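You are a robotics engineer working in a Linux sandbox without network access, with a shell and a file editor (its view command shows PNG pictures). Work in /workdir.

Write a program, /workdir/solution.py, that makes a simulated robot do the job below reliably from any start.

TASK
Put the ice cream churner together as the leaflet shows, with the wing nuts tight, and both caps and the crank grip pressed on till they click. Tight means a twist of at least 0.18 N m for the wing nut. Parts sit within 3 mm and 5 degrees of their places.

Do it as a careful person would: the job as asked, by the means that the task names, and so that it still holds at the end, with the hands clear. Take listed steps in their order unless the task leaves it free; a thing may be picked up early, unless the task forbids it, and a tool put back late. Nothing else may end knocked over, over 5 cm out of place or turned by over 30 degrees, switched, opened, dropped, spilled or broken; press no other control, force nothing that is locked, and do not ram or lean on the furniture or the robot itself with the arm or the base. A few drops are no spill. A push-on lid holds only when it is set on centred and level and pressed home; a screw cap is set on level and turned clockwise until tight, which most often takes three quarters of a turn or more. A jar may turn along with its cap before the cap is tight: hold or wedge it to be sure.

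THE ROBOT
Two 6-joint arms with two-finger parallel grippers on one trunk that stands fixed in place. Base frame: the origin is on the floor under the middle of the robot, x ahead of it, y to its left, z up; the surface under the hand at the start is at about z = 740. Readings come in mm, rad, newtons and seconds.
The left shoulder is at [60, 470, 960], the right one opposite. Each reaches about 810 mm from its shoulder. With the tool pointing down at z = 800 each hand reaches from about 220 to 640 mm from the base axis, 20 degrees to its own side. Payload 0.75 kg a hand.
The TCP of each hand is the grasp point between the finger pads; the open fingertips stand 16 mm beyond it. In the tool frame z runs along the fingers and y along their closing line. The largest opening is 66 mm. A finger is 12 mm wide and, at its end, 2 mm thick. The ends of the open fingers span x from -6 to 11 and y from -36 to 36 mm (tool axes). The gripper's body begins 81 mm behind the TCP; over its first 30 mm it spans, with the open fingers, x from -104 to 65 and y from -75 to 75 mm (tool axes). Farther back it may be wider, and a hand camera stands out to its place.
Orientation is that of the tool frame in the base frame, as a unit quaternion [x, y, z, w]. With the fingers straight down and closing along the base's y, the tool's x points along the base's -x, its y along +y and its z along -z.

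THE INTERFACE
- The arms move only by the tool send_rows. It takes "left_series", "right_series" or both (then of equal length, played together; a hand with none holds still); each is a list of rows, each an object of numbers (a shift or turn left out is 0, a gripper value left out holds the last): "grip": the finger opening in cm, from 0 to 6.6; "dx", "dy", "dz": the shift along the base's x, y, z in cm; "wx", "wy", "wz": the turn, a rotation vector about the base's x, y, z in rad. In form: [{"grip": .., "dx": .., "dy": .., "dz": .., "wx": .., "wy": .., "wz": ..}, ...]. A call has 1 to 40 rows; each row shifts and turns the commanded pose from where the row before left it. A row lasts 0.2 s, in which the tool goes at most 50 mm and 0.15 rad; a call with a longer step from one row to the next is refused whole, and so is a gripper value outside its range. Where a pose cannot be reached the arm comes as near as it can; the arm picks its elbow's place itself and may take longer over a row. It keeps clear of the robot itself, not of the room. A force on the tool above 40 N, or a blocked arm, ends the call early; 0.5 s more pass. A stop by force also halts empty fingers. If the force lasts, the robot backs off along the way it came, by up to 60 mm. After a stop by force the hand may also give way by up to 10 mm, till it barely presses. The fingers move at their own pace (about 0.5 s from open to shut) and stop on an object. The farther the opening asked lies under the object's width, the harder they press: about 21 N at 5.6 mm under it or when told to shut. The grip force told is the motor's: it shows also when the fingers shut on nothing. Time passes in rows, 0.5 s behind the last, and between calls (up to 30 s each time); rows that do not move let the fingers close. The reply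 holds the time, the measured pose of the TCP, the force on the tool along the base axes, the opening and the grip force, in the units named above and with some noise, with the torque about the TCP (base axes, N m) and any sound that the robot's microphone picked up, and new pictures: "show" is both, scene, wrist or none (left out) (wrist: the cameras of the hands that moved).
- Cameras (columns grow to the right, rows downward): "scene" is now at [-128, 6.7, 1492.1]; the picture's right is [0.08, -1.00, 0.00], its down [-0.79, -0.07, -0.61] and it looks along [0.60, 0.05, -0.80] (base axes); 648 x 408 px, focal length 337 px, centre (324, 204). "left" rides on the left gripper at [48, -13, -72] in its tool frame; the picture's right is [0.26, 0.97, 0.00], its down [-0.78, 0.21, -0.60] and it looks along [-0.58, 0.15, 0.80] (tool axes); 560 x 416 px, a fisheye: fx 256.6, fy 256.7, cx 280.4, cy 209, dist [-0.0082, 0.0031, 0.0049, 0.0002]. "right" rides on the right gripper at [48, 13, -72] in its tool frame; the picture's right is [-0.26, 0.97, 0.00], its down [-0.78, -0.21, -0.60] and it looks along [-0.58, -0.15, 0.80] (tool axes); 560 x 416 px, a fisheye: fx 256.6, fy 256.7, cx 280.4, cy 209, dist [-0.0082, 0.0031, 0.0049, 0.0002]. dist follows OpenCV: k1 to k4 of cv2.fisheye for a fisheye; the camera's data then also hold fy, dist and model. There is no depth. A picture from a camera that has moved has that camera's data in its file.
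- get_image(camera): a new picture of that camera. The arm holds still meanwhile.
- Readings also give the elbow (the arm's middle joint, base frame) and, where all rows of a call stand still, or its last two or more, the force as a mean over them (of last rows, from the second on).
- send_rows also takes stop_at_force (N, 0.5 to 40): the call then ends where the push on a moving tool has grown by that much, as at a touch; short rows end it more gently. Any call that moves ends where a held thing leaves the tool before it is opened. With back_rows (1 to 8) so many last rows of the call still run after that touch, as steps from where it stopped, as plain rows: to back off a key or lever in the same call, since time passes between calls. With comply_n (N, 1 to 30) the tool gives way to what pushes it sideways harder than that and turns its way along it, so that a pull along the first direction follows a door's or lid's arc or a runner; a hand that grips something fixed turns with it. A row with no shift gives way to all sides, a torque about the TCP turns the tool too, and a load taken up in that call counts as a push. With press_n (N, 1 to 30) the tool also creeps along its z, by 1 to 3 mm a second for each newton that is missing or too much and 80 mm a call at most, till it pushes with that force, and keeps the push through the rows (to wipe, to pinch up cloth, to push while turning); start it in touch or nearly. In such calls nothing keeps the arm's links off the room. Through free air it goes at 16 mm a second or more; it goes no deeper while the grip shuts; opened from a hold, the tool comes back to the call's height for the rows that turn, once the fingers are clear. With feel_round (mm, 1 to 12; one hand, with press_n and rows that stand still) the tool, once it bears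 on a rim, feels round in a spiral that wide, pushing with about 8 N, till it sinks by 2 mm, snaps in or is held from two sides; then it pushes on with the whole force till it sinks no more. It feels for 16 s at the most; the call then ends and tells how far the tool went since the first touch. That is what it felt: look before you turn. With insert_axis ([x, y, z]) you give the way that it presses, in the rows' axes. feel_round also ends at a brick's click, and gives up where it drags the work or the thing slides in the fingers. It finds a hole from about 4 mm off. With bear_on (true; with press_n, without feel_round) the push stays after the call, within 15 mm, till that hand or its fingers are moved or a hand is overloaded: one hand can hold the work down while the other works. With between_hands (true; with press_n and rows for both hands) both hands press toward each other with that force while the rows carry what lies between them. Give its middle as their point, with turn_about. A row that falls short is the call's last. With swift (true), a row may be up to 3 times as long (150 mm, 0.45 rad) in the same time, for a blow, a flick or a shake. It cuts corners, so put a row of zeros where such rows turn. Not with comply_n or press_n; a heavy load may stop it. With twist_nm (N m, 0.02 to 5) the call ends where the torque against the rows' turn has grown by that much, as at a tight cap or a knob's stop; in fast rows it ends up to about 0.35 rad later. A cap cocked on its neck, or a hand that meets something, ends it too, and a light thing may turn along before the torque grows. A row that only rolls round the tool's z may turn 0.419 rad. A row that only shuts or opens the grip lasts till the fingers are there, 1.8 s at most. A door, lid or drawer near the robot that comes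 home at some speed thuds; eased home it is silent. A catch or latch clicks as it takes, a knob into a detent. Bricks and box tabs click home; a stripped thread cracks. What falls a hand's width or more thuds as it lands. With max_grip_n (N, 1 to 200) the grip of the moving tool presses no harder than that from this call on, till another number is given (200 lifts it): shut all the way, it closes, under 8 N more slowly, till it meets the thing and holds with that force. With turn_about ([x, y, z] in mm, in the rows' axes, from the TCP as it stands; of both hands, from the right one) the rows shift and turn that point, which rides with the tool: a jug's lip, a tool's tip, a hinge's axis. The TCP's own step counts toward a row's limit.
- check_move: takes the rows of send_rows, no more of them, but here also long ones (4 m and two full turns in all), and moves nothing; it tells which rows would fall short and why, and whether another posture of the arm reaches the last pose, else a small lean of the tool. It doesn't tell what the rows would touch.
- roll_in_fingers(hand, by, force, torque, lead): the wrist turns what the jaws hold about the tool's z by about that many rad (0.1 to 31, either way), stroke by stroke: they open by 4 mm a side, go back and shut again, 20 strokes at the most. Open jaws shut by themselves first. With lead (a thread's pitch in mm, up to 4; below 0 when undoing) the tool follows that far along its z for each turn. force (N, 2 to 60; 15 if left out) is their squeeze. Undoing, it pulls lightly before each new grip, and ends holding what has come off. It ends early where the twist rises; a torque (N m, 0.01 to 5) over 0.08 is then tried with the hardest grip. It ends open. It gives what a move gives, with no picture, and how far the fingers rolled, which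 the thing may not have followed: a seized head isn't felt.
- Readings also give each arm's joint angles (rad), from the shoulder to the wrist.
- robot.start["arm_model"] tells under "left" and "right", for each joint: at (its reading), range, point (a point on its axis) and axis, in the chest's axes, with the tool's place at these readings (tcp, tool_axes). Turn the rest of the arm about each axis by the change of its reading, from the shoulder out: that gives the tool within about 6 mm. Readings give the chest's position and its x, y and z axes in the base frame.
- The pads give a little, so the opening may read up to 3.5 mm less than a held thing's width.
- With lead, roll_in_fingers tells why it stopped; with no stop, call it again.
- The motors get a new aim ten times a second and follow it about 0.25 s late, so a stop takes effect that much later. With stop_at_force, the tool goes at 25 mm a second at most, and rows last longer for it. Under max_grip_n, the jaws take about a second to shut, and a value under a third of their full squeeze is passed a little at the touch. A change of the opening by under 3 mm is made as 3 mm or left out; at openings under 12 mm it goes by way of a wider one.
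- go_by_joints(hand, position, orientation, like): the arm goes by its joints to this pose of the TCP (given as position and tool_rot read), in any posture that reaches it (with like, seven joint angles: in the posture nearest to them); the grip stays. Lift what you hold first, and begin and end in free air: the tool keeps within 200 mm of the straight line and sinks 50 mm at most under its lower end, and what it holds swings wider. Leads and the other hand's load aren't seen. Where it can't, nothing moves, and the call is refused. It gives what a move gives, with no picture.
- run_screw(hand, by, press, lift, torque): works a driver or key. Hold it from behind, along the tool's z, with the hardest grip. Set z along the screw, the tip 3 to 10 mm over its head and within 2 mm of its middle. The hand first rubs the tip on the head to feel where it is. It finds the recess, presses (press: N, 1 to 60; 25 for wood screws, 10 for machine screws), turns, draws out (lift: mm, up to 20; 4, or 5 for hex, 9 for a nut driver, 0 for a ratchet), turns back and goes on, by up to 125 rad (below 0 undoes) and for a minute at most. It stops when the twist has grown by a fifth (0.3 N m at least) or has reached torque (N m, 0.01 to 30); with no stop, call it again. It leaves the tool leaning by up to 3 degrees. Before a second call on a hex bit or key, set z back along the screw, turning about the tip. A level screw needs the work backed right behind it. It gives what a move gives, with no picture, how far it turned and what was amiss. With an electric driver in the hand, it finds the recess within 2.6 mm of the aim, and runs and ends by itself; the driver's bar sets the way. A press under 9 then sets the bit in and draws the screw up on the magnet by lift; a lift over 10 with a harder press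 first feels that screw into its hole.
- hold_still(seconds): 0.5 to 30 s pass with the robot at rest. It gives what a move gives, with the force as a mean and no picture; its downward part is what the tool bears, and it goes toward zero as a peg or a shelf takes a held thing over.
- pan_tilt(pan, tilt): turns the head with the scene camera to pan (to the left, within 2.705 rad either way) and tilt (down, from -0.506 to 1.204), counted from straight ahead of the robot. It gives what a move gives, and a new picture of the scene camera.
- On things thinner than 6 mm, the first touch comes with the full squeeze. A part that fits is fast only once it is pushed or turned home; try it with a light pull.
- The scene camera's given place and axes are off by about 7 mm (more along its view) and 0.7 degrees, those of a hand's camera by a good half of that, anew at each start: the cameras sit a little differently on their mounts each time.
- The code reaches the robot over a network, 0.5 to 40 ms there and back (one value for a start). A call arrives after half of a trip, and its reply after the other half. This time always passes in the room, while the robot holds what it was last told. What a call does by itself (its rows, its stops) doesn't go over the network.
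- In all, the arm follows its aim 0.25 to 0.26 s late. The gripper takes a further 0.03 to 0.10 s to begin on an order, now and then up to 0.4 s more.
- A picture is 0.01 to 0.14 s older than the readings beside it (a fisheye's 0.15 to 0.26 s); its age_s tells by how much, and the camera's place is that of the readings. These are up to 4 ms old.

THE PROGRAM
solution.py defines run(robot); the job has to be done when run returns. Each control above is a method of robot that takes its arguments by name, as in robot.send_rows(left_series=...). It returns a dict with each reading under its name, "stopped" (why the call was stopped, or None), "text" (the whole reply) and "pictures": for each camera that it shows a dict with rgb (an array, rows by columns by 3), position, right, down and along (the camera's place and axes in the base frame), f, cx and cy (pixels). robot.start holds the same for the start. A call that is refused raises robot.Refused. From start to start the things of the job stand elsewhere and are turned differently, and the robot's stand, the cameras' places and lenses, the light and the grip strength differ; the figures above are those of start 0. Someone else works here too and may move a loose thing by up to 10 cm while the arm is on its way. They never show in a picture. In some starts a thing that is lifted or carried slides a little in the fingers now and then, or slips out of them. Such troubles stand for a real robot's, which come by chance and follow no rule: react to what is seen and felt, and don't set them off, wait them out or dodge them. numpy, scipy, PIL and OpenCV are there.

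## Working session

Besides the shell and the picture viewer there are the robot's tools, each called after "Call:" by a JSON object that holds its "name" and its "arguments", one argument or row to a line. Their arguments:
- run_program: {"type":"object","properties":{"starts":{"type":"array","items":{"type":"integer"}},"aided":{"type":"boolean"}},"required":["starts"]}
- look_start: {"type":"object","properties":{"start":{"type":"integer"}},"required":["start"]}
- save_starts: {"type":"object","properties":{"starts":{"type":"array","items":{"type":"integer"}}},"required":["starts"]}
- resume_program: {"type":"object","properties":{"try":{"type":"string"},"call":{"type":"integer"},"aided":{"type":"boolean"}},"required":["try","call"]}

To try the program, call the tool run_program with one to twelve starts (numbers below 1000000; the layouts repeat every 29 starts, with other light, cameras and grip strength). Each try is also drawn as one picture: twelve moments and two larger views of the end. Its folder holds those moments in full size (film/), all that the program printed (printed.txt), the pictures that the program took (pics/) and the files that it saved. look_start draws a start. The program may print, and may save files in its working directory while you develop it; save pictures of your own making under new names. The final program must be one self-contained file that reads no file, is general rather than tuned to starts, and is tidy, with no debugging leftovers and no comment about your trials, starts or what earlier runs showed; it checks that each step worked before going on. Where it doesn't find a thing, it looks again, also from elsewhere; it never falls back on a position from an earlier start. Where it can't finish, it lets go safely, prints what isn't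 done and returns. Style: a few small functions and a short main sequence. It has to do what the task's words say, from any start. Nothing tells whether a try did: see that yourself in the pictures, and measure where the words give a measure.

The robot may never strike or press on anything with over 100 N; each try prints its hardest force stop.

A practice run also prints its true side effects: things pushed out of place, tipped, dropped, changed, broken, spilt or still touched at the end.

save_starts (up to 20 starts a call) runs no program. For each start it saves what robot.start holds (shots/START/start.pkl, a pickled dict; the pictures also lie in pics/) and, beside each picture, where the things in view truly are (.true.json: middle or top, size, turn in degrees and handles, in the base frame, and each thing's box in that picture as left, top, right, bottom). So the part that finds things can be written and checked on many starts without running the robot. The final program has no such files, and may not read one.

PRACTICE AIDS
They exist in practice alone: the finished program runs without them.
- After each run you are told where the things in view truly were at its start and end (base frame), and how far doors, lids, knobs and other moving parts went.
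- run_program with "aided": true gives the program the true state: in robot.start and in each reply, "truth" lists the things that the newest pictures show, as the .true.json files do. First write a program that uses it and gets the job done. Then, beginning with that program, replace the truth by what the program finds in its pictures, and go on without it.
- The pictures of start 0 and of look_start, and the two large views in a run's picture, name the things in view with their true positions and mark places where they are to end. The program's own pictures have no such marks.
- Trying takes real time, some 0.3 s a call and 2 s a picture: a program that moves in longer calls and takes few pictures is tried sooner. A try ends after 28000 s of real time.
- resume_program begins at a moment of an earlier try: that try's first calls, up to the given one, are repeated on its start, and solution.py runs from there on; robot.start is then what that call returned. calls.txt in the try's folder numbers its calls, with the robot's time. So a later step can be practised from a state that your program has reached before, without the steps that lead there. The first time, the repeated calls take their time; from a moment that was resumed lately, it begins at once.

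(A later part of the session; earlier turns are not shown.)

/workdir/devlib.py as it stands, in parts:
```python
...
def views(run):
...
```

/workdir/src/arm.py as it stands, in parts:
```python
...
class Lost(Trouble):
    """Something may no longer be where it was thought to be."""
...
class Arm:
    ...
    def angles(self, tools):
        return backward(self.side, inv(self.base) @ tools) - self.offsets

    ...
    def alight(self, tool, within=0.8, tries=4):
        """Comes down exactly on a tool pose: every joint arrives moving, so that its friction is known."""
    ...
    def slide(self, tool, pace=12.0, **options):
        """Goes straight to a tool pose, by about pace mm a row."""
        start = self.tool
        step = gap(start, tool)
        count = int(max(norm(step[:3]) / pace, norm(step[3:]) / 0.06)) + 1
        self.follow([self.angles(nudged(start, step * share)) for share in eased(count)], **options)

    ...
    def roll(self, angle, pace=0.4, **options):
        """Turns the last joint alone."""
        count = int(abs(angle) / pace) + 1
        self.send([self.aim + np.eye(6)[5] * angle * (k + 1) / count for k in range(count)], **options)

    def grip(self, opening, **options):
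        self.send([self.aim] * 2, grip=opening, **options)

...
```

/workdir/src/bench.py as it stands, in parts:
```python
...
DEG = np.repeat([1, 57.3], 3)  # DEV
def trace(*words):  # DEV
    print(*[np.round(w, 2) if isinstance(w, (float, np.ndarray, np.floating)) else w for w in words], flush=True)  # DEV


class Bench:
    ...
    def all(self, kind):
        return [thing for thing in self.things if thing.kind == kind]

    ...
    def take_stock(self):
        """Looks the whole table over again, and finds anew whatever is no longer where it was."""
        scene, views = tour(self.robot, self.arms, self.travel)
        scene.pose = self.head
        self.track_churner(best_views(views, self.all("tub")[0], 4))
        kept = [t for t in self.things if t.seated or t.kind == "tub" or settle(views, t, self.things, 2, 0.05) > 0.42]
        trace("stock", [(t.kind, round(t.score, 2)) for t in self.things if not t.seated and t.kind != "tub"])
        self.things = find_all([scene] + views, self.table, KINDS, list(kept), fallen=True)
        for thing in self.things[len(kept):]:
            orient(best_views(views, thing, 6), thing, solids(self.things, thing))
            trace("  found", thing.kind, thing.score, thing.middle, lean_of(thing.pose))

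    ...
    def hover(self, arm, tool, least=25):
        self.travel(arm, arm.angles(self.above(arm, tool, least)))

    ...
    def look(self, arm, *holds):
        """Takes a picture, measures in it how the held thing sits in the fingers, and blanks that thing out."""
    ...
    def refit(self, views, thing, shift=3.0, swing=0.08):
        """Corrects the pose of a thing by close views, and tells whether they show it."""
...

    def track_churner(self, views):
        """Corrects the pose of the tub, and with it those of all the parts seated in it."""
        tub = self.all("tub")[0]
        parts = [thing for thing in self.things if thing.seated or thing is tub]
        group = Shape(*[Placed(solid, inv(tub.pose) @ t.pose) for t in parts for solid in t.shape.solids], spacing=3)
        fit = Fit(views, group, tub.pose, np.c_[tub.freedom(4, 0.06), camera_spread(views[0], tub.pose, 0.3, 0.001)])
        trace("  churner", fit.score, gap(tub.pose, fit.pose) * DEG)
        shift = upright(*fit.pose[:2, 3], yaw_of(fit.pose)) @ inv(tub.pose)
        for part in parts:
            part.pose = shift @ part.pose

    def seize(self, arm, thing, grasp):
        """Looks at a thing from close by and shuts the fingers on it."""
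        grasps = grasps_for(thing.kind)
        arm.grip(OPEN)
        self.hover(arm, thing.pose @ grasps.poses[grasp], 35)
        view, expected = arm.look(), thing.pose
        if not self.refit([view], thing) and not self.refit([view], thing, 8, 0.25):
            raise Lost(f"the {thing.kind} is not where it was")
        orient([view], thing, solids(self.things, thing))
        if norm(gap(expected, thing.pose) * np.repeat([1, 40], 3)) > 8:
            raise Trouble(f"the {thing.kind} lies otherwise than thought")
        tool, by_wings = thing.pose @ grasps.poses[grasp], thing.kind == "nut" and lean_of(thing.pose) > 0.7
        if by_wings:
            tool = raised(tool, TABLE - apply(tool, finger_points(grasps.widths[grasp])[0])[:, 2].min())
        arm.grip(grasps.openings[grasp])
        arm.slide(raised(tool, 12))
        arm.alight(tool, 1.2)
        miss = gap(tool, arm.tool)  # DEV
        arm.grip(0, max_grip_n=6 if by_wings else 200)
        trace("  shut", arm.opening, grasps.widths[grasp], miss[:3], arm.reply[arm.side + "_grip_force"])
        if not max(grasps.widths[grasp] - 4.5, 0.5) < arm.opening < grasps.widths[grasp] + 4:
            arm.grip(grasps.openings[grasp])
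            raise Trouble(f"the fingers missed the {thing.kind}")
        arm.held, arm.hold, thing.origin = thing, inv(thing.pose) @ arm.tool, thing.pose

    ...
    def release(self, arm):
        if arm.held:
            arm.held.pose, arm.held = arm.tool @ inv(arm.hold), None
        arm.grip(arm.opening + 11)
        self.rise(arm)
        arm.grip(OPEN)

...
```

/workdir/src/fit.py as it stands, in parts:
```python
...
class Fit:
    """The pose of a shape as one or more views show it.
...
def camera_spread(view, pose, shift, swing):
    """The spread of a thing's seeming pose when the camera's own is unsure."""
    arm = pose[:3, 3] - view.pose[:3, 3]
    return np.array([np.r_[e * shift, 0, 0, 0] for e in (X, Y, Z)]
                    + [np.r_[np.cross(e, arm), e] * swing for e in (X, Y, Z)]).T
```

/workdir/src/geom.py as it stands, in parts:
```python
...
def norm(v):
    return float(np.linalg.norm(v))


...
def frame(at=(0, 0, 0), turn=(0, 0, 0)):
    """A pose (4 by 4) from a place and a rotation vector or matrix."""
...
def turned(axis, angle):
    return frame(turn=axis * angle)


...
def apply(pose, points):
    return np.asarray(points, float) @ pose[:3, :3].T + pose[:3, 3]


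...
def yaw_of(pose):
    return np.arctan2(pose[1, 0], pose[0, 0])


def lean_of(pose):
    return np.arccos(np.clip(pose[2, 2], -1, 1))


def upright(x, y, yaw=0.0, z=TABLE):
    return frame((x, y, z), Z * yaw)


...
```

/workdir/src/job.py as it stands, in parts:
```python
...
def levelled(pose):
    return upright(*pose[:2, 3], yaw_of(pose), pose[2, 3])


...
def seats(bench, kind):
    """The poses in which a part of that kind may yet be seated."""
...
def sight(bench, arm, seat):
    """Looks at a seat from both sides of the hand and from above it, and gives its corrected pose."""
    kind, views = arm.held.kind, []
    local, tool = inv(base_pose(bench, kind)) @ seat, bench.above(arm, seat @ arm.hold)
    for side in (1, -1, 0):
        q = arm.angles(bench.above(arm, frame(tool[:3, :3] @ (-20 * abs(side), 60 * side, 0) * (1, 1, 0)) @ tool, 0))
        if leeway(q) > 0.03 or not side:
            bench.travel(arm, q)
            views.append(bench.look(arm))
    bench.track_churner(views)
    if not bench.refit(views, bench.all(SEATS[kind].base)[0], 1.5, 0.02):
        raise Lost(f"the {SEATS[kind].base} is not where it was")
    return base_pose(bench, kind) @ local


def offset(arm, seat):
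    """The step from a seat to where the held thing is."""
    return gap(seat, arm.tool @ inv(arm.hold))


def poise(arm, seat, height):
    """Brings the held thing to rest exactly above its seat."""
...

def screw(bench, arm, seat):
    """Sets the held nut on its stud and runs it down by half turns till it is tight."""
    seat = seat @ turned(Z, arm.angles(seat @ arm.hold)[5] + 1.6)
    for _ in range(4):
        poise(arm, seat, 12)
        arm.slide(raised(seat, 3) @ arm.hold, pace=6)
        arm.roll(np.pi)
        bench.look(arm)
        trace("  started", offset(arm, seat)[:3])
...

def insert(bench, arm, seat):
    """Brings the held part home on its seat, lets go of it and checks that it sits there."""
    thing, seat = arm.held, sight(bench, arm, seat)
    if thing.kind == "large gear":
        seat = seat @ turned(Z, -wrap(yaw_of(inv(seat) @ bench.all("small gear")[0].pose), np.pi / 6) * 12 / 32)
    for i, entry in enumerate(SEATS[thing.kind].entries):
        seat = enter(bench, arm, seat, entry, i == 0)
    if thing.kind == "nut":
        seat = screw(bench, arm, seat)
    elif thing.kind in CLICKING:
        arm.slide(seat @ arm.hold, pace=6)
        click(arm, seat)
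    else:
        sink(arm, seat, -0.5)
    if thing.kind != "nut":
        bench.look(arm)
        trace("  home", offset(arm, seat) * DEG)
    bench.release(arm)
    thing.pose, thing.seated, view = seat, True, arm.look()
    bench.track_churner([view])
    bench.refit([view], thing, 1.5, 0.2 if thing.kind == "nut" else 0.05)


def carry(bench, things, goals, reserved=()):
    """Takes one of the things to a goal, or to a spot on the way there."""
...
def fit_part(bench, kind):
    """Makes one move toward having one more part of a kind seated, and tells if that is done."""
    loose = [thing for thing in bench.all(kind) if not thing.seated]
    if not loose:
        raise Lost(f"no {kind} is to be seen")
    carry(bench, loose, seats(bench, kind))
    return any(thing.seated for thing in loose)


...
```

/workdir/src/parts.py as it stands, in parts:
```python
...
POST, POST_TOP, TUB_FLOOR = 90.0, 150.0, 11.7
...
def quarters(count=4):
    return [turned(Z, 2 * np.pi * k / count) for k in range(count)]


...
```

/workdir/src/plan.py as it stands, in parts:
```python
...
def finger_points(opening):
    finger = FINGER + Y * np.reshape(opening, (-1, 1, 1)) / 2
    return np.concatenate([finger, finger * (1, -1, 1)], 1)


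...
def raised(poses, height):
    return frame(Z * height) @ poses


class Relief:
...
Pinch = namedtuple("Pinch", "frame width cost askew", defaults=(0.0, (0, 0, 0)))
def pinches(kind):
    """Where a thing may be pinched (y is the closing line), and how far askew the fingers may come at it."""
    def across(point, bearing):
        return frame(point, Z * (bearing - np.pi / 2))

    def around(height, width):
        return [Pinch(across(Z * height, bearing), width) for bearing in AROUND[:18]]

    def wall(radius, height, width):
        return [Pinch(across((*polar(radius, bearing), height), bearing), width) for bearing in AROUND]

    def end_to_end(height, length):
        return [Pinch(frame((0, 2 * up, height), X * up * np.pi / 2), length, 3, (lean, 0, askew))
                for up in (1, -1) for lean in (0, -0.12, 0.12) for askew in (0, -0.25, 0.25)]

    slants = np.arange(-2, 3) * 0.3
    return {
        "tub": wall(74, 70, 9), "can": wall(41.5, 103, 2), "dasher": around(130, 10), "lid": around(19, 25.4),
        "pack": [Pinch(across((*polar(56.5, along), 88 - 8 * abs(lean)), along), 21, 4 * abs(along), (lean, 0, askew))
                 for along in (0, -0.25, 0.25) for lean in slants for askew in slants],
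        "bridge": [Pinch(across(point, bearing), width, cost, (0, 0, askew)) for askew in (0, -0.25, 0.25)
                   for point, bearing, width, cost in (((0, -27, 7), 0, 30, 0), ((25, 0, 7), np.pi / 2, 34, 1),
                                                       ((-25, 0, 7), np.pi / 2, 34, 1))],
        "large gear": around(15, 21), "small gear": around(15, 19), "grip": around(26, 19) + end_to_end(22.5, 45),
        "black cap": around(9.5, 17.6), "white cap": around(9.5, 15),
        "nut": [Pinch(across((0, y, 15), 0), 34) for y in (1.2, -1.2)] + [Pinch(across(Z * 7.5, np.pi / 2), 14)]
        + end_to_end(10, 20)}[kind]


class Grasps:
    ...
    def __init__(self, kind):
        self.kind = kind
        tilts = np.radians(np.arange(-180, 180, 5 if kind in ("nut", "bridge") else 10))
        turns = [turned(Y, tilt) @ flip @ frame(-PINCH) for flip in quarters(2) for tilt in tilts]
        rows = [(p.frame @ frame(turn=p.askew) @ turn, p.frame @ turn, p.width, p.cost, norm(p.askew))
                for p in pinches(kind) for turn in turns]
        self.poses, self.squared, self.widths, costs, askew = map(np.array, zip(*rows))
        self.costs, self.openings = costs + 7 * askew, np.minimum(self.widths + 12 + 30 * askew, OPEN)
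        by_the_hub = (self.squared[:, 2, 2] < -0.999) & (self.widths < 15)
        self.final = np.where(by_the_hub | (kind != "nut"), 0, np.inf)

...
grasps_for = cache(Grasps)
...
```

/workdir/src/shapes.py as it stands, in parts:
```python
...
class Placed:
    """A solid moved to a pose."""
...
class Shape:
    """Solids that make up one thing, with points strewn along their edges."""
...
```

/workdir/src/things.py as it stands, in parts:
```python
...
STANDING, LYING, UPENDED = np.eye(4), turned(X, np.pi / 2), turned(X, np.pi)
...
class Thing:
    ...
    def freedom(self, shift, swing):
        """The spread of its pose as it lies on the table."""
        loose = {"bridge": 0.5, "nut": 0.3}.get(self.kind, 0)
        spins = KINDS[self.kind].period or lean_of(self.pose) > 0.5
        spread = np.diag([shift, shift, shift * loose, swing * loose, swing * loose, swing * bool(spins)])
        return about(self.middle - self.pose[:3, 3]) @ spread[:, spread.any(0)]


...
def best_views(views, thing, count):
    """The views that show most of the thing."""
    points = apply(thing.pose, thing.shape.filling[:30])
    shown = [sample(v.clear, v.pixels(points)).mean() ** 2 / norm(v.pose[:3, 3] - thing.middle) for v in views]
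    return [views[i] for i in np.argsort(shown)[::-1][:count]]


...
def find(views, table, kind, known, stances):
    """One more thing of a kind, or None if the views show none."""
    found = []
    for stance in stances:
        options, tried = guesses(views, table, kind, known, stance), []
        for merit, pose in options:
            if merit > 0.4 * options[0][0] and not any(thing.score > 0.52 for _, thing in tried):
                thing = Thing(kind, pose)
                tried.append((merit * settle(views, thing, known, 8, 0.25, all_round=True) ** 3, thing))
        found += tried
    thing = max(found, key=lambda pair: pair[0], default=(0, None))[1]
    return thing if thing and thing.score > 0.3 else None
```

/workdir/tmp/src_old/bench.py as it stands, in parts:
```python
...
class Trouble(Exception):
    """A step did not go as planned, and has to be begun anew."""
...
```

```bash
cd /workdir; cut -c1-170 runs/033_start5/printed.txt | head -120
```

```text
carry 279 nut right 6.47 [287.43 -88.61 746.13]
  see 282 nut 0.8 [-0.37  0.2   0.72  0.89  0.11  0.58]
  shut 33.7 34 [0.89 0.65 1.08] 3.2
  hold 290 0.73 [ 0.27 -0.03  0.04 -0.1  -0.26  0.18] 33.3
  hold 293 0.72 [-0.02 -0.08  0.36 -0.45 -0.26 -0.06] 33.3
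  see 300 nut 0.71 [-0.2  -0.14  0.66 -0.55 -0.66 -0.26]
carry 300 nut right 0.28 [ 480.48 -291.53  750.66]
  see 303 nut 0.68 [-0.18 -0.07  0.28  0.13  0.44 -0.19]
  shut 12.2 14 [1.16 0.24 0.49] 31.8
  hold 310 0.7 [ 0.61 -0.51 -0.73 -0.05  0.04  0.19] 12.2
  hold 313 0.74 [ 0.27  0.08  0.48  0.24 -0.31  0.03] 12.2
  hold 315 0.74 [-0.18 -0.06 -0.36  0.07 -0.14 -0.05] 12.2
  hold 317 0.73 [ 0.14  0.04  0.33 -0.3   0.63  0.06] 12.2
  churner 0.61 [-0.22 -0.84  0.15 -0.    0.01 -0.01]
  see 317 bridge 0.77 [ 0.03  0.19  0.4   0.39  0.38 -0.04]
  over 12 [-0.43 -0.18 11.67 -0.31  0.2   0.17]
  hold 324 0.67 [-0.06 -0.08 -0.37 -0.17  1.18  0.31] 12.2
  started [0.05 0.06 5.76]
  stroke 1.52 13.6 0.15 [-0.56 -0.18 -0.81]
  stroke 1.53 13.6 0.11 [-0.73 -1.09 -1.87]
  stroke 1.52 12.9 0.1 [-0.69 -0.63 -0.1 ]
  stroke 1.53 13.6 0.08 [ 0.12 -0.77 -2.54]
  stroke 1.52 13.3 0.11 [ 0.28 -1.72 -1.03]
  stroke 1.52 12.9 0.1 [ 0.43 -2.08 -1.12]
  stroke 1.52 12.6 0.08 [ 0.92 -2.07 -0.99]
  stroke 1.52 12.9 0.11 [ 0.18 -1.9  -2.17]
  stroke 1.52 11.9 0.08 [ 0.11 -1.1   1.17]
  stroke 1.52 12.6 0.15 [ 1.62 -2.54 -1.95]
  stroke 1.52 12.2 0.16 [ 0.74 -2.66 -1.92]
  stroke -0.87 11.9 -0.1 [ 0.4  -0.77  1.45]
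  proof -0.78 0.08 stopped in row 4 (right hand): the torque grew by the amount asked; the commanded pose is now the measured one
  churner 0.43 [-1.11  3.   -0.05  0.    0.    2.28]
  see 390 nut 0.44 [ 0.5  -0.36  0.2  -0.13 -2.73 -4.55]
saved s8 call 390
carry 390 nut right 9.0 [ 262.75 -359.2   746.65]
  see 394 nut 0.86 [ 0.55  0.28  0.26 -0.21  0.3   0.43]
  shut 33.0 34 [ 0.97  0.12 -0.02] 6.1
  hold 402 0.77 [-1.16  0.9  -1.36 -6.02 -4.06  0.25] 33.0
  hold 405 0.75 [ 0.    0.04  0.02  0.25 -0.   -0.75] 33.0
  see 412 nut 0.74 [-0.94  0.99  0.46  0.25  0.09 -2.54]
carry 412 nut left 5.03 [432.11 -40.06 750.46]
  see 418 nut 0.69 [ 0.57 -0.18  0.64 -0.49 -0.29 -0.91]
  shut 32.6 34 [-0.54  0.22  1.02] 31.9
  hold 425 0.73 [-0.62 -0.21 -0.06 -0.48  0.22 -0.5 ] 32.6
  hold 428 0.75 [-0.03  0.31 -0.27  0.41  0.22  0.37] 32.6
  see 437 nut 0.66 [-0.02 -0.08  0.78  0.24 -0.07 -0.15]
carry 437 nut left 0.26 [450.21 264.77 750.78]
  see 440 nut 0.66 [-0.51 -0.1   0.33 -0.19  0.15  0.38]
  shut 12.6 14 [-0.43  0.72 -1.29] 32.0
  hold 446 0.67 [ 0.39  0.58 -0.65  0.61  0.04 -0.12] 12.6
  hold 448 0.75 [-0.02  0.04  0.09  0.23  0.04 -0.07] 12.6
  hold 450 0.72 [-0.12 -0.16  0.15 -0.18  0.2   0.1 ] 12.6
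  hold 452 0.7 [-0.1  -0.31  0.29 -0.54  0.06  0.08] 12.6
  churner 0.44 [ 0.3   0.76  0.14  0.02  0.01 -0.86]
  see 452 bridge 0.57 [ 0.23 -0.39  0.19 -3.83 -1.71  0.47]
  over 12 [ 0.38  0.12 11.6   0.11 -0.17  0.02]
  hold 459 0.69 [ 0.38  0.19 -0.71  0.49  0.52 11.42] 12.2
  started [0.17 0.97 6.14]
  stroke 1.74 13.3 0.13 [ 1.3   1.17 -0.55]
  stroke 1.73 13.3 0.09 [ 0.49  1.47 -1.12]
  stroke 1.73 13.3 0.09 [ 3.07  2.12 -1.35]
  stroke 1.73 13.3 0.11 [ 3.68  2.93 -0.46]
  stroke 1.73 13.3 0.13 [ 4.6   3.07 -1.09]
  stroke 1.73 13.3 0.08 [ 5.98  2.8  -0.8 ]
  stroke 1.72 12.9 0.1 [ 5.71  3.12 -0.89]
  stroke 1.72 13.3 0.1 [ 6.37  3.89 -2.06]
Trying again: the nut is off its stud.
  churner 0.27 [22.06 -9.78  0.17  0.   -0.02 -3.25]
stock [('large gear', np.float64(0.69)), ('small gear', np.float64(0.66)), ('grip', np.float64(0.75)), ('white cap', np.float64(0.49)), ('black cap', np.float64(0.72)), (
  found rest 0.7 [ 499.37 -117.41  746.25] 0.0
  found nut 0.33 [ 187.6  -533.99  740.03] 1.58
carry 543 nut left inf [ 187.6  -533.99  740.03]
Trying again: there is no way to take the nut.
  churner 0.37 [ 2.45 -1.48  0.51 -0.   -0.03 -7.73]
stock [('large gear', np.float64(0.69)), ('small gear', np.float64(0.65)), ('grip', np.float64(0.74)), ('white cap', np.float64(0.48)), ('black cap', np.float64(0.71)), (
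  found nut 0.38 [207.11  93.27 744.66] 1.59
carry 580 nut left inf [207.11  93.27 744.66]
Trying again: there is no way to take the nut.
  churner 0.52 [  0.35  -0.02   0.46  -0.02  -0.   -10.08]
stock [('large gear', np.float64(0.71)), ('small gear', np.float64(0.62)), ('grip', np.float64(0.72)), ('white cap', np.float64(0.66)), ('black cap', np.float64(0.72)), (
  found nut 0.37 [802.73 309.47 744.87] 1.62
carry 617 nut left inf [802.73 309.47 744.87]
Trying again: there is no way to take the nut.
  churner 0.53 [-0.12  0.14  0.35 -0.02  0.    0.23]
stock [('large gear', np.float64(0.71)), ('small gear', np.float64(0.61)), ('grip', np.float64(0.76)), ('white cap', np.float64(0.62)), ('black cap', np.float64(0.72)), (
  found nut 0.37 [810.13 314.11 743.42] 1.72
carry 654 nut left inf [810.13 314.11 743.42]
Trying again: there is no way to take the nut.
  churner 0.53 [ 0.11 -0.12  0.41 -0.   -0.01 -0.13]
stock [('large gear', np.float64(0.72)), ('small gear', np.float64(0.63)), ('grip', np.float64(0.77)), ('white cap', np.float64(0.65)), ('black cap', np.float64(0.74)), (
  found nut 0.35 [811.02 314.47 742.47] 1.71
carry 691 nut left inf [811.02 314.47 742.47]
Trying again: there is no way to take the nut.
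  churner 0.52 [-0.19  0.06  0.5  -0.01 -0.    0.07]
stock [('large gear', np.float64(0.7)), ('small gear', np.float64(0.61)), ('grip', np.float64(0.75)), ('white cap', np.float64(0.64)), ('black cap', np.float64(0.74)), ('
  found nut 0.36 [803.97 310.73 748.84] 1.63
carry 728 nut left inf [803.97 310.73 748.84]
Trying again: there is no way to take the nut.
  churner 0.51 [ 0.21 -0.1   0.47 -0.02 -0.   -0.09]
stock [('large gear', np.float64(0.69)), ('small gear', np.float64(0.61)), ('grip', np.float64(0.7)), ('white cap', np.float64(0.63)), ('black cap', np.float64(0.73)), ('
  found nut 0.36 [813.04 314.85 742.44] 1.73
carry 765 nut left inf [813.04 314.85 742.44]
Trying again: there is no way to take the nut.
FAILED nut
```

```bash
cd /workdir; python3 - <<'E'
p='src/plan.py'; s=open(p).read()
a=s.index('        "nut": [Pinch('); b=s.index('}[kind]')
s=s[:a]+'''        "nut": [Pinch(across((0, y, 15), 0), 34, 1) for y in (1.2, -1.2)] + end_to_end(10, 20)
        + [Pinch(across((x, 0, 7.5), np.pi / 2), 14) for x in (2.2, -2.2)]'''+s[b:]
s=s.replace('''        by_the_hub = (self.squared[:, 2, 2] < -0.999) & (self.widths < 15)
        self.final = np.where(by_the_hub | (kind != "nut"), 0, np.inf)''','''        coaxial = (self.squared[:, 2, 2] < -0.999) & (np.hypot(*self.squared[:, :2, 3].T) < 0.6) & (self.widths < 15)
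        self.final = np.where(coaxial | (kind != "nut"), 0, np.inf)''')
open(p,'w').write(s)

p='src/things.py'; s=open(p).read()
s=s.replace("thing.score > 0.3 else None","thing.score > 0.4 else None")
open(p,'w').write(s)

p='src/bench.py'; s=open(p).read()
s=s.replace('''        tool, by_wings = thing.pose @ grasps.poses[grasp], thing.kind == "nut" and lean_of(thing.pose) > 0.7
        if by_wings:
            tool = raised(tool, TABLE - apply(tool, finger_points(grasps.widths[grasp])[0])[:, 2].min())
''','''        tool, width = thing.pose @ grasps.poses[grasp], grasps.widths[grasp]
        if thing.kind == "nut" and lean_of(thing.pose) > 0.7:
            tool = raised(tool, TABLE - apply(tool, finger_points(width)[0])[:, 2].min())
''')
s=s.replace("max_grip_n=6 if by_wings else 200",'max_grip_n=6 if thing.kind == "nut" and width > 15 else 200')
s=s.replace("if not max(grasps.widths[grasp] - 4.5, 0.5) < arm.opening < grasps.widths[grasp] + 4:","if not max(width - 4.5, 0.5) < arm.opening < width + 4:")
a=s.index('    def track_churner('); b=s.index('    def seize(')
s=s[:a]+'''    def track_churner(self, views, guesses=()):
        """Corrects the pose of the tub and of all the parts seated in it, and tells whether the views show it."""
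        tub = self.all("tub")[0]
        parts = [thing for thing in self.things if thing.seated or thing is tub]
        group = Shape(*[Placed(solid, inv(tub.pose) @ t.pose) for t in parts for solid in t.shape.solids], spacing=3)
        fits = []
        for pose, doubt in [(tub.pose, 1), (tub.pose, 3)] + [(guess, 2) for guess in guesses]:
            if not any(fit.score > 0.48 for fit in fits):
                spread = np.c_[tub.freedom(4, 0.06) * doubt, camera_spread(views[0], pose, 0.3, 0.001)]
                fits.append(Fit(views, group, pose, spread))
        best = max(fits, key=lambda fit: fit.score)
        trace("  churner", best.score, gap(tub.pose, best.pose) * DEG, len(fits))
        if best.score < 0.33:
            return False
        shift = upright(*best.pose[:2, 3], yaw_of(best.pose)) @ inv(tub.pose)
        for part in parts:
            part.pose = shift @ part.pose
        return True

'''+s[b:]
s=s.replace('''        self.track_churner(best_views(views, self.all("tub")[0], 4))
''','''        tub = find([scene] + views, self.table, "tub", [], [STANDING]) or self.all("tub")[0]
        self.track_churner(best_views(views, tub, 4), [tub.pose @ turn for turn in quarters(2)])
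''')
s=s.replace("guesses=()):","hints=()):").replace("[(guess, 2) for guess in guesses]","[(hint, 2) for hint in hints]")
s=s.replace('trace("stock", [(t.kind, round(t.score, 2))','trace("stock", [(t.kind, float(round(t.score, 2)))')
open(p,'w').write(s)

p='src/job.py'; s=open(p).read()
a=s.index('def screw('); b=s.index('def insert(')
s=s[:a]+'''def start_nut(bench, arm, seat):
    """Sets the held nut on its stud and gives it half a turn."""
    seat = seat @ turned(Z, arm.angles(seat @ arm.hold)[5] + 1.6)
    for _ in range(4):
        poise(arm, seat, 12)
        arm.slide(raised(seat, 3) @ arm.hold, pace=6)
        arm.roll(np.pi)
        bench.look(arm)
        trace("  started", offset(arm, seat)[:3])
        if 3.5 < offset(arm, seat)[2] < 6.8:
            return seat @ frame(Z * 5, Z * offset(arm, seat)[5])
        arm.roll(-np.pi)
    raise Trouble("the nut does not take")


def tighten(bench):
    """Runs the nut that was started last down by half turns, and tells when it is tight."""
    nut = next(nut for nut in bench.all("nut") if nut.seated and not nut.tight)
    arm, quarter = nut.arm, 0

    def over_stud():
        tool = upright(*nut.pose[:2, 3], yaw_of(nut.pose) + quarter, TABLE + POST_TOP + 8) @ BY_THE_HUB
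        return tool @ turned(Z, np.pi * np.round((-1.45 - arm.angles(tool)[5]) / np.pi))

    bench.hover(arm, over_stud())
    for _ in range(18):
        tool = over_stud()
        arm.grip(46)
        arm.roll(arm.angles(tool)[5] - arm.aim[5])
        if arm.tool[2, 3] > tool[2, 3] + 16:
            arm.slide(raised(tool, 10))
        arm.alight(tool, 1.5, 2)
        arm.grip(0, max_grip_n=200)
        if arm.opening > 26:
            quarter += np.pi / 2
        elif arm.opening < 8:
            nut.seated = not 3.5 < arm.opening
            raise Lost("the nut is not on its stud")
        else:
            arm.roll(np.pi, 0.2, twist_nm=0.22)
            trace("  stroke", arm.q[5], arm.opening, arm.reply[arm.side + "_moment"][2], gap(tool, arm.tool)[:3])
            if arm.stopped:
                arm.roll(0.6, 0.04, twist_nm=0.25)
                trace("  proof", arm.q[5], arm.reply[arm.side + "_moment"][2], arm.stopped)
            if arm.stopped:
                nut.pose, nut.tight = levelled(arm.tool @ inv(BY_THE_HUB)), True
                nut.pose[:3, 3] = (tool @ inv(BY_THE_HUB))[:3, 3]
                bench.release(arm)
                return bench.track_churner([arm.look()]) or True
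            if norm(gap(tool, arm.tool)[:2]) > 2.5:
                arm.grip(46)
                bench.track_churner([arm.look()])
    raise Trouble("the nut does not get tight")


'''+s[b:]
s=s.replace('''        seat = screw(bench, arm, seat)
''','''        seat, thing.arm, thing.tight = start_nut(bench, arm, seat), arm, False
''')
s=s.replace('''    bench.track_churner(views)
    if not bench.refit(views,''','''    if not bench.track_churner(views) or not bench.refit(views,''')
s=s.replace('''PECKS = ''','''BY_THE_HUB = frame((0.5, 0, 20.5), Y * np.pi)
PECKS = ''')
s=s.replace('''    carry(bench, loose, seats(bench, kind))
    return any(thing.seated for thing in loose)
''','''    carry(bench, loose, seats(bench, kind))
    return any(thing.seated for thing in loose)
''')
open(p,'w').write(s)
E
cat > q.py <<'E'
from devlib import *
from job import *
g=grasps_for('nut'); print(g.squared[np.isfinite(g.final)]); print(BY_THE_HUB)
E
python3 q.py
```

```text
[[[ 1.   0.  -0.  -0.5]
  [ 0.  -1.   0.  -0. ]
  [-0.  -0.  -1.  20.5]
  [ 0.   0.   0.   1. ]]

 [[-1.   0.  -0.   0.5]
  [ 0.   1.   0.   0. ]
  [ 0.   0.  -1.  20.5]
  [ 0.   0.   0.   1. ]]]
[[-1.   0.   0.   0.5]
 [ 0.   1.   0.   0. ]
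 [-0.   0.  -1.  20.5]
 [ 0.   0.   0.   1. ]]
```

```bash
cd /workdir; ls; ls src; wc -l src/*.py
```

```text
__pycache__
c1.py
c10.py
c11.py
c2.py
c3.py
c4.py
c5.py
c6.py
c7.py
c8.py
c9.py
calib.py
crop.py
d1.py
d2.py
dev.py
dev2.py
devlib.py
g1.py
g2.py
k1.py
k2.py
kin.py
layouts.py
mdl.py
mont.py
p1.py
p2.py
p3.py
pics
plt.py
q.py
runs
shots
solution.py
src
start0
surv.py
t1.py
t2.py
t3.py
t4.py
t5.py
t6.py
t7.py
t8.py
tab.py
tmp
tru.py
undist.py
v.py
__pycache__
arm.py
bench.py
fit.py
geom.py
hand.py
job.py
kine.py
parts.py
plan.py
shapes.py
things.py
tune.py
view.py
  165 src/arm.py
  222 src/bench.py
  120 src/fit.py
   93 src/geom.py
   34 src/hand.py
  234 src/job.py
   61 src/kine.py
   61 src/parts.py
  236 src/plan.py
  158 src/shapes.py
  153 src/things.py
  107 src/tune.py
  107 src/view.py
 1751 total
```

```bash
cd /workdir; cat src/job.py; cat solution.py; cat devlib.py
```

```text
from bench import *


# ---------------------------------------------------------------- the churner

Seat = namedtuple("Seat", "base at turns entries twist")
SEATS = {  # on what a part sits and where, in how many turns, the heights at which it enters, and its play about z
    "pack": Seat("tub", (0, 0, TUB_FLOOR), 4, (78, 57), 0), "can": Seat("tub", (0, 0, TUB_FLOOR), 24, (96,), 0),
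    "dasher": Seat("can", (0, 0, 4.3), 4, (110,), 0), "lid": Seat("can", (0, 0, 109), 24, (66, 36, 6), 0),
    "bridge": Seat("tub", (0, 0, POST_TOP), 2, (38, 16, 7), 0), "nut": Seat("bridge", (POST, 0, 8), 24, (), 0),
    "small gear": Seat("bridge", (0, 0, 8), 4, (30, 17), 0.1),
    "large gear": Seat("bridge", (*AXLE, 9), 1, (29, 7), 0.03), "grip": Seat("large gear", (*CRANK, 8), 24, (20,), 0),
    "black cap": Seat("bridge", (*AXLE, 29), 24, (9,), 0), "white cap": Seat("bridge", (0, 0, 28), 24, (10,), 0)}
STEPS = ["pack"] * 4 + ["can", "dasher", "lid", "bridge", "nut", "nut", "small gear", "large gear", "grip",
                        "black cap", "white cap"]
CLICKING = ("grip", "black cap", "white cap")
BY_THE_HUB = frame((0.5, 0, 20.5), Y * np.pi)
PECKS = np.r_[[(0, 0, 0), (0, 0, 1), (0, 0, -1)], np.c_[circle(2, 5), [0, 2, -2, 1, -1]]]


def levelled(pose):
    return upright(*pose[:2, 3], yaw_of(pose), pose[2, 3])


def base_pose(bench, kind):
    base = levelled(bench.all(SEATS[kind].base)[0].pose)
    return frame(base[:3, 3], bench.all("tub")[0].pose[:3, :3]) if kind == "dasher" else base


def seats(bench, kind):
    """The poses in which a part of that kind may yet be seated."""
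    base, seat = base_pose(bench, kind), SEATS[kind]
    local = [frame(seat.at) @ turn @ turned(Z, np.pi / 4 * (kind == "pack")) for turn in quarters(seat.turns)]
    if kind == "nut":
        local += [turned(Z, np.pi) @ pose for pose in local]
    taken = [thing.middle for thing in bench.all(kind) if thing.seated]
    return np.array([base @ pose for pose in local
                     if all(norm(apply(base @ pose, SHAPES[kind].middle) - middle) > 30 for middle in taken)])


def sight(bench, arm, seat):
    """Looks at a seat from both sides of the hand and from above it, and gives its corrected pose."""
    kind, views = arm.held.kind, []
    local, tool = inv(base_pose(bench, kind)) @ seat, bench.above(arm, seat @ arm.hold)
    for side in (1, -1, 0):
        q = arm.angles(bench.above(arm, frame(tool[:3, :3] @ (-20 * abs(side), 60 * side, 0) * (1, 1, 0)) @ tool, 0))
        if leeway(q) > 0.03 or not side:
            bench.travel(arm, q)
            views.append(bench.look(arm))
    if not bench.track_churner(views) or not bench.refit(views, bench.all(SEATS[kind].base)[0], 1.5, 0.02):
        raise Lost(f"the {SEATS[kind].base} is not where it was")
    return base_pose(bench, kind) @ local


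def offset(arm, seat):
    """The step from a seat to where the held thing is."""
    return gap(seat, arm.tool @ inv(arm.hold))


def poise(arm, seat, height):
    """Brings the held thing to rest exactly above its seat."""
    tool = raised(seat, height) @ arm.hold
    if abs(arm.tool[2, 3] - tool[2, 3]) > 16:
        arm.slide(raised(tool, 10))
    arm.alight(tool)
    trace("  over", height, offset(arm, seat) * DEG)


def sink(arm, seat, height):
    """Lowers the held thing to a height above its seat, helps it on if it sticks, and tells if it got there."""
    arm.slide(raised(seat, height) @ arm.hold, pace=6)
    trace("  sink", height, offset(arm, seat) * DEG, arm.reply[arm.side + "_wrist_force"])
    if offset(arm, seat)[2] > height + 3:
        arm.press(raised(seat, offset(arm, seat)[2] - 1) @ arm.hold, 10)
        trace("  push", offset(arm, seat) * DEG)
    return offset(arm, seat)[2] < height + 3


def enter(bench, arm, seat, entry, poised):
    """Gets the held thing past an entry, pecking round about if it is held up there, and gives the seat as met."""
    for i, (x, y, turn) in enumerate(PECKS):
        tried = nudged(seat, np.array([x, y, 0, 0, 0, turn * SEATS[arm.held.kind].twist]))
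        if i:
            bench.look(arm)
        if i or poised:
            poise(arm, tried, entry + 4)
        if sink(arm, tried, entry - 6):
            return nudged(seat, gap(seat, tried) * (0, 0, 0, 0, 0, 1))
    raise Trouble(f"the {arm.held.kind} does not go in")


def click(arm, seat):
    """Presses the held thing down till it clicks."""
    for force in (16, 24, 30, 35):
        arm.press(raised(seat, offset(arm, seat)[2] - 1) @ arm.hold, force)
        trace("  press", force, offset(arm, seat) * DEG, {k: v for k, v in arm.reply.items() if "sound" in k or "click" in str(v) and k != "text"})
        if "click" in arm.reply["text"]:
            return
    raise Trouble(f"the {arm.held.kind} does not click")


def start_nut(bench, arm, seat):
    """Sets the held nut on its stud and gives it half a turn."""
    seat = seat @ turned(Z, arm.angles(seat @ arm.hold)[5] + 1.6)
    for _ in range(4):
        poise(arm, seat, 12)
        arm.slide(raised(seat, 3) @ arm.hold, pace=6)
        arm.roll(np.pi)
        bench.look(arm)
        trace("  started", offset(arm, seat)[:3])
        if 3.5 < offset(arm, seat)[2] < 6.8:
            return seat @ frame(Z * 5, Z * offset(arm, seat)[5])
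        arm.roll(-np.pi)
    raise Trouble("the nut does not take")


def tighten(bench):
    """Runs the nut that was started last down by half turns, and tells when it is tight."""
    nut = next(nut for nut in bench.all("nut") if nut.seated and not nut.tight)
    arm, quarter = nut.arm, 0

    def over_stud():
        tool = upright(*nut.pose[:2, 3], yaw_of(nut.pose) + quarter, TABLE + POST_TOP + 8) @ BY_THE_HUB
        return tool @ turned(Z, np.pi * np.round((-1.45 - arm.angles(tool)[5]) / np.pi))

    bench.hover(arm, over_stud())
    for _ in range(18):
        tool = over_stud()
        arm.grip(46)
        arm.roll(arm.angles(tool)[5] - arm.aim[5])
        if arm.tool[2, 3] > tool[2, 3] + 16:
            arm.slide(raised(tool, 10))
        arm.alight(tool, 1.5, 2)
        arm.grip(0, max_grip_n=200)
        if arm.opening > 26:
            quarter += np.pi / 2
        elif arm.opening < 8:
            nut.seated = not 3.5 < arm.opening
            raise Lost("the nut is not on its stud")
        else:
            arm.roll(np.pi, 0.2, twist_nm=0.22)
            trace("  stroke", arm.q[5], arm.opening, arm.reply[arm.side + "_moment"][2], gap(tool, arm.tool)[:3])
            if arm.stopped:
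                arm.roll(0.6, 0.04, twist_nm=0.25)
                trace("  proof", arm.q[5], arm.reply[arm.side + "_moment"][2], arm.stopped)
            if arm.stopped:
                nut.pose, nut.tight = levelled(arm.tool @ inv(BY_THE_HUB)), True
                nut.pose[:3, 3] = (tool @ inv(BY_THE_HUB))[:3, 3]
                bench.release(arm)
                return bench.track_churner([arm.look()]) or True
            if norm(gap(tool, arm.tool)[:2]) > 2.5:
                arm.grip(46)
                bench.track_churner([arm.look()])
    raise Trouble("the nut does not get tight")


def insert(bench, arm, seat):
    """Brings the held part home on its seat, lets go of it and checks that it sits there."""
    thing, seat = arm.held, sight(bench, arm, seat)
    if thing.kind == "large gear":
        seat = seat @ turned(Z, -wrap(yaw_of(inv(seat) @ bench.all("small gear")[0].pose), np.pi / 6) * 12 / 32)
    for i, entry in enumerate(SEATS[thing.kind].entries):
        seat = enter(bench, arm, seat, entry, i == 0)
    if thing.kind == "nut":
        seat, thing.arm, thing.tight = start_nut(bench, arm, seat), arm, False
    elif thing.kind in CLICKING:
        arm.slide(seat @ arm.hold, pace=6)
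        click(arm, seat)
    else:
        sink(arm, seat, -0.5)
    if thing.kind != "nut":
        bench.look(arm)
        trace("  home", offset(arm, seat) * DEG)
    bench.release(arm)
    thing.pose, thing.seated, view = seat, True, arm.look()
    bench.track_churner([view])
    bench.refit([view], thing, 1.5, 0.2 if thing.kind == "nut" else 0.05)


def carry(bench, things, goals, reserved=()):
    """Takes one of the things to a goal, or to a spot on the way there."""
    thing, way = min(((t, route(bench.arms, bench.table, t, bench.others(t), goals, reserved)) for t in things),
                     key=lambda pair: pair[1].cost)
    trace("carry", bench.robot.n, thing.kind, way.arm.side, way.cost, thing.middle)
    if way.cost == np.inf:
        raise Lost(f"there is no way to take the {thing.kind}")
    bench.pick(way.arm, thing, way.grasp)
    place = best_place(way.arm, thing, way.arm.hold, way.arm.opening + 11, bench.relief(thing), way)
    if place is None:
        raise Trouble(f"the {thing.kind} sits askew in the fingers")
    if place < len(goals):
        insert(bench, way.arm, goals[place])
    else:
        bench.set_down(way.arm, way.places[place])


def place_tub(bench):
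    """Makes one move toward having the tub where both arms reach it, and tells if it is there."""
    tub = bench.all("tub")[0]
    site, blockers = work_site(bench.table, tub, bench.others(tub))
    trace("site", site[:2, 3], yaw_of(site), [t.kind for t in blockers])
    if blockers:
        lane = [Thing("tub", nudged(tub.pose, gap(tub.pose, site) * k / 4)) for k in range(1, 5)]
        carry(bench, blockers, np.zeros((0, 4, 4)), lane)
    elif norm(gap(tub.pose, site)) > 1:
        bench.drag(tub, site)
    else:
        return True


def fit_part(bench, kind):
    """Makes one move toward having one more part of a kind seated, and tells if that is done."""
    loose = [thing for thing in bench.all(kind) if not thing.seated]
    if not loose:
        raise Lost(f"no {kind} is to be seen")
    carry(bench, loose, seats(bench, kind))
    return any(thing.seated for thing in loose)


def persist(bench, move, *arguments):
    """Repeats a move till it tells that its step is done, and picks up the pieces after each trouble."""
    lost = False
    for _ in range(10):
        try:
            if lost:
                bench.take_stock()
            lost = False
            if move(bench, *arguments):
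                return True
        except Trouble as trouble:
            print(f"Trying again: {trouble}.")
            lost = isinstance(trouble, Lost)
            bench.clear_hands()
    return False
import sys; sys.path.insert(0,'/workdir')
from devlib import *
from job import *
def run(robot):
    robot,bench=load(robot,'021_start5/bridge'); log_views(bench)
    for t in bench.things: t.votes=0
    for a in bench.arms: a.synced=True
    bench.head=View(robot.get_image(camera="scene")["pictures"]["scene"]).pose
    for i,kind in list(enumerate(STEPS))[8:]:
        if not persist(bench,fit_part,kind): print('FAILED',kind); break
        save(robot,f's{i}',bench)
"""dev: counting robot, state save/load"""
import sys,os; os.environ['OMP_NUM_THREADS']='1'; os.environ['OPENBLAS_NUM_THREADS']='1'
sys.path.insert(0,'/workdir/src')
import pickle, numpy as np
np.set_printoptions(precision=2,suppress=True,linewidth=170)
DEG=np.array([1,1,1,57.3,57.3,57.3])
class Counted:
    def __init__(s,robot,n=0): s.__dict__.update(r=robot,n=n,start=robot.start,Refused=robot.Refused)
    def __getattr__(s,k):
        f=getattr(s.r,k)
        def call(**kw):
            s.n+=1; return f(**kw)
        return call
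class Saver(pickle.Pickler):
    def persistent_id(s,o):
        from shapes import Shape
        from parts import SHAPES
        if isinstance(o,Counted): return 'robot'
        if isinstance(o,Shape):
            for k,v in SHAPES.items():
                if v is o: return k
def save(robot,name,state):
    with open(f'{name}.state','wb') as f: Saver(f).dump((robot.n,state))
    print('saved',name,'call',robot.n)
def load(robot,path):
    from parts import SHAPES
    r=Counted(robot) if robot else None
    class L(pickle.Unpickler):
        def persistent_load(s,k): return r if k=='robot' else SHAPES[k]
    n,state=L(open('/workdir/runs/'+path+'.state','rb')).load()
    if r: r.n=n
    return r,state
def truth(robot,*names):
    r=robot.get_image(camera='scene')
    for t in r['truth']['things'] if isinstance(r['truth'],dict) else r['truth']:
        if any(n in t['name'] for n in names): print('TRUE',{k:t[k] for k in t if k not in('box','size')})
def log_views(bench):
    """every wrist view goes to views.pkl with the calibrated poses"""
    from arm import Arm
    plain=Arm.look
    def look(arm):
        v=plain(arm)
        with open('views.pkl','ab') as f:
            pickle.dump(dict(n=arm.robot.n,side=arm.side,picture=v.picture,pose=v.pose,tool=v.tool,mount=arm.mount,opening=arm.opening,q=arm.q,
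                 held=arm.held and arm.held.kind,hold=arm.hold,things=[(t.kind,t.pose) for t in bench.things],truth=arm.reply.get('truth')),f)
        return v
    Arm.look=look
    send=Arm.send
    def logged(arm,aims,*a,**k):
        q0=arm.q; send(arm,aims,*a,**k); r=arm.reply
        with open('sends.pkl','ab') as f:
            pickle.dump(dict(n=arm.robot.n,side=arm.side,aims=aims,q0=q0,q=arm.q,t=r['t'],w=np.r_[r[arm.side+'_wrist_force'],r[arm.side+'_moment']],held=arm.held and arm.held.kind,stopped=arm.stopped,trim=arm.trim.copy(),text=r['text']),f)
    Arm.send=logged
def records(path):
    out=[]
    with open(f'/workdir/runs/{path}.pkl','rb') as f:
        while True:
            try: out.append(pickle.load(f))
            except EOFError: return out
def views(run):
    from view import View
    from hand import mask_fingers
    out={}
    with open(f'/workdir/runs/{run}/views.pkl','rb') as f:
        while True:
            try: d=pickle.load(f)
            except EOFError: return out
            v=View(d['picture'],d['pose']); mask_fingers(v,d['mount'],d['opening']); v.__dict__.update({k:d[k] for k in d if k not in('picture','pose')}); out[d['n']]=v
def world(s):
    """calibrated survey of run 015: arms, table, things, views"""
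    from c8 import offline
    from parts import SHAPES
    class L(pickle.Unpickler):
        def persistent_load(s,k): return SHAPES[k]
    arms,table,things,poses=L(open(f'/workdir/tmp/w{s}.pkl','rb')).load()
    _,V=offline(s)
    for v,p in zip(V,poses): v.pose=p
    return arms,table,things,V
```

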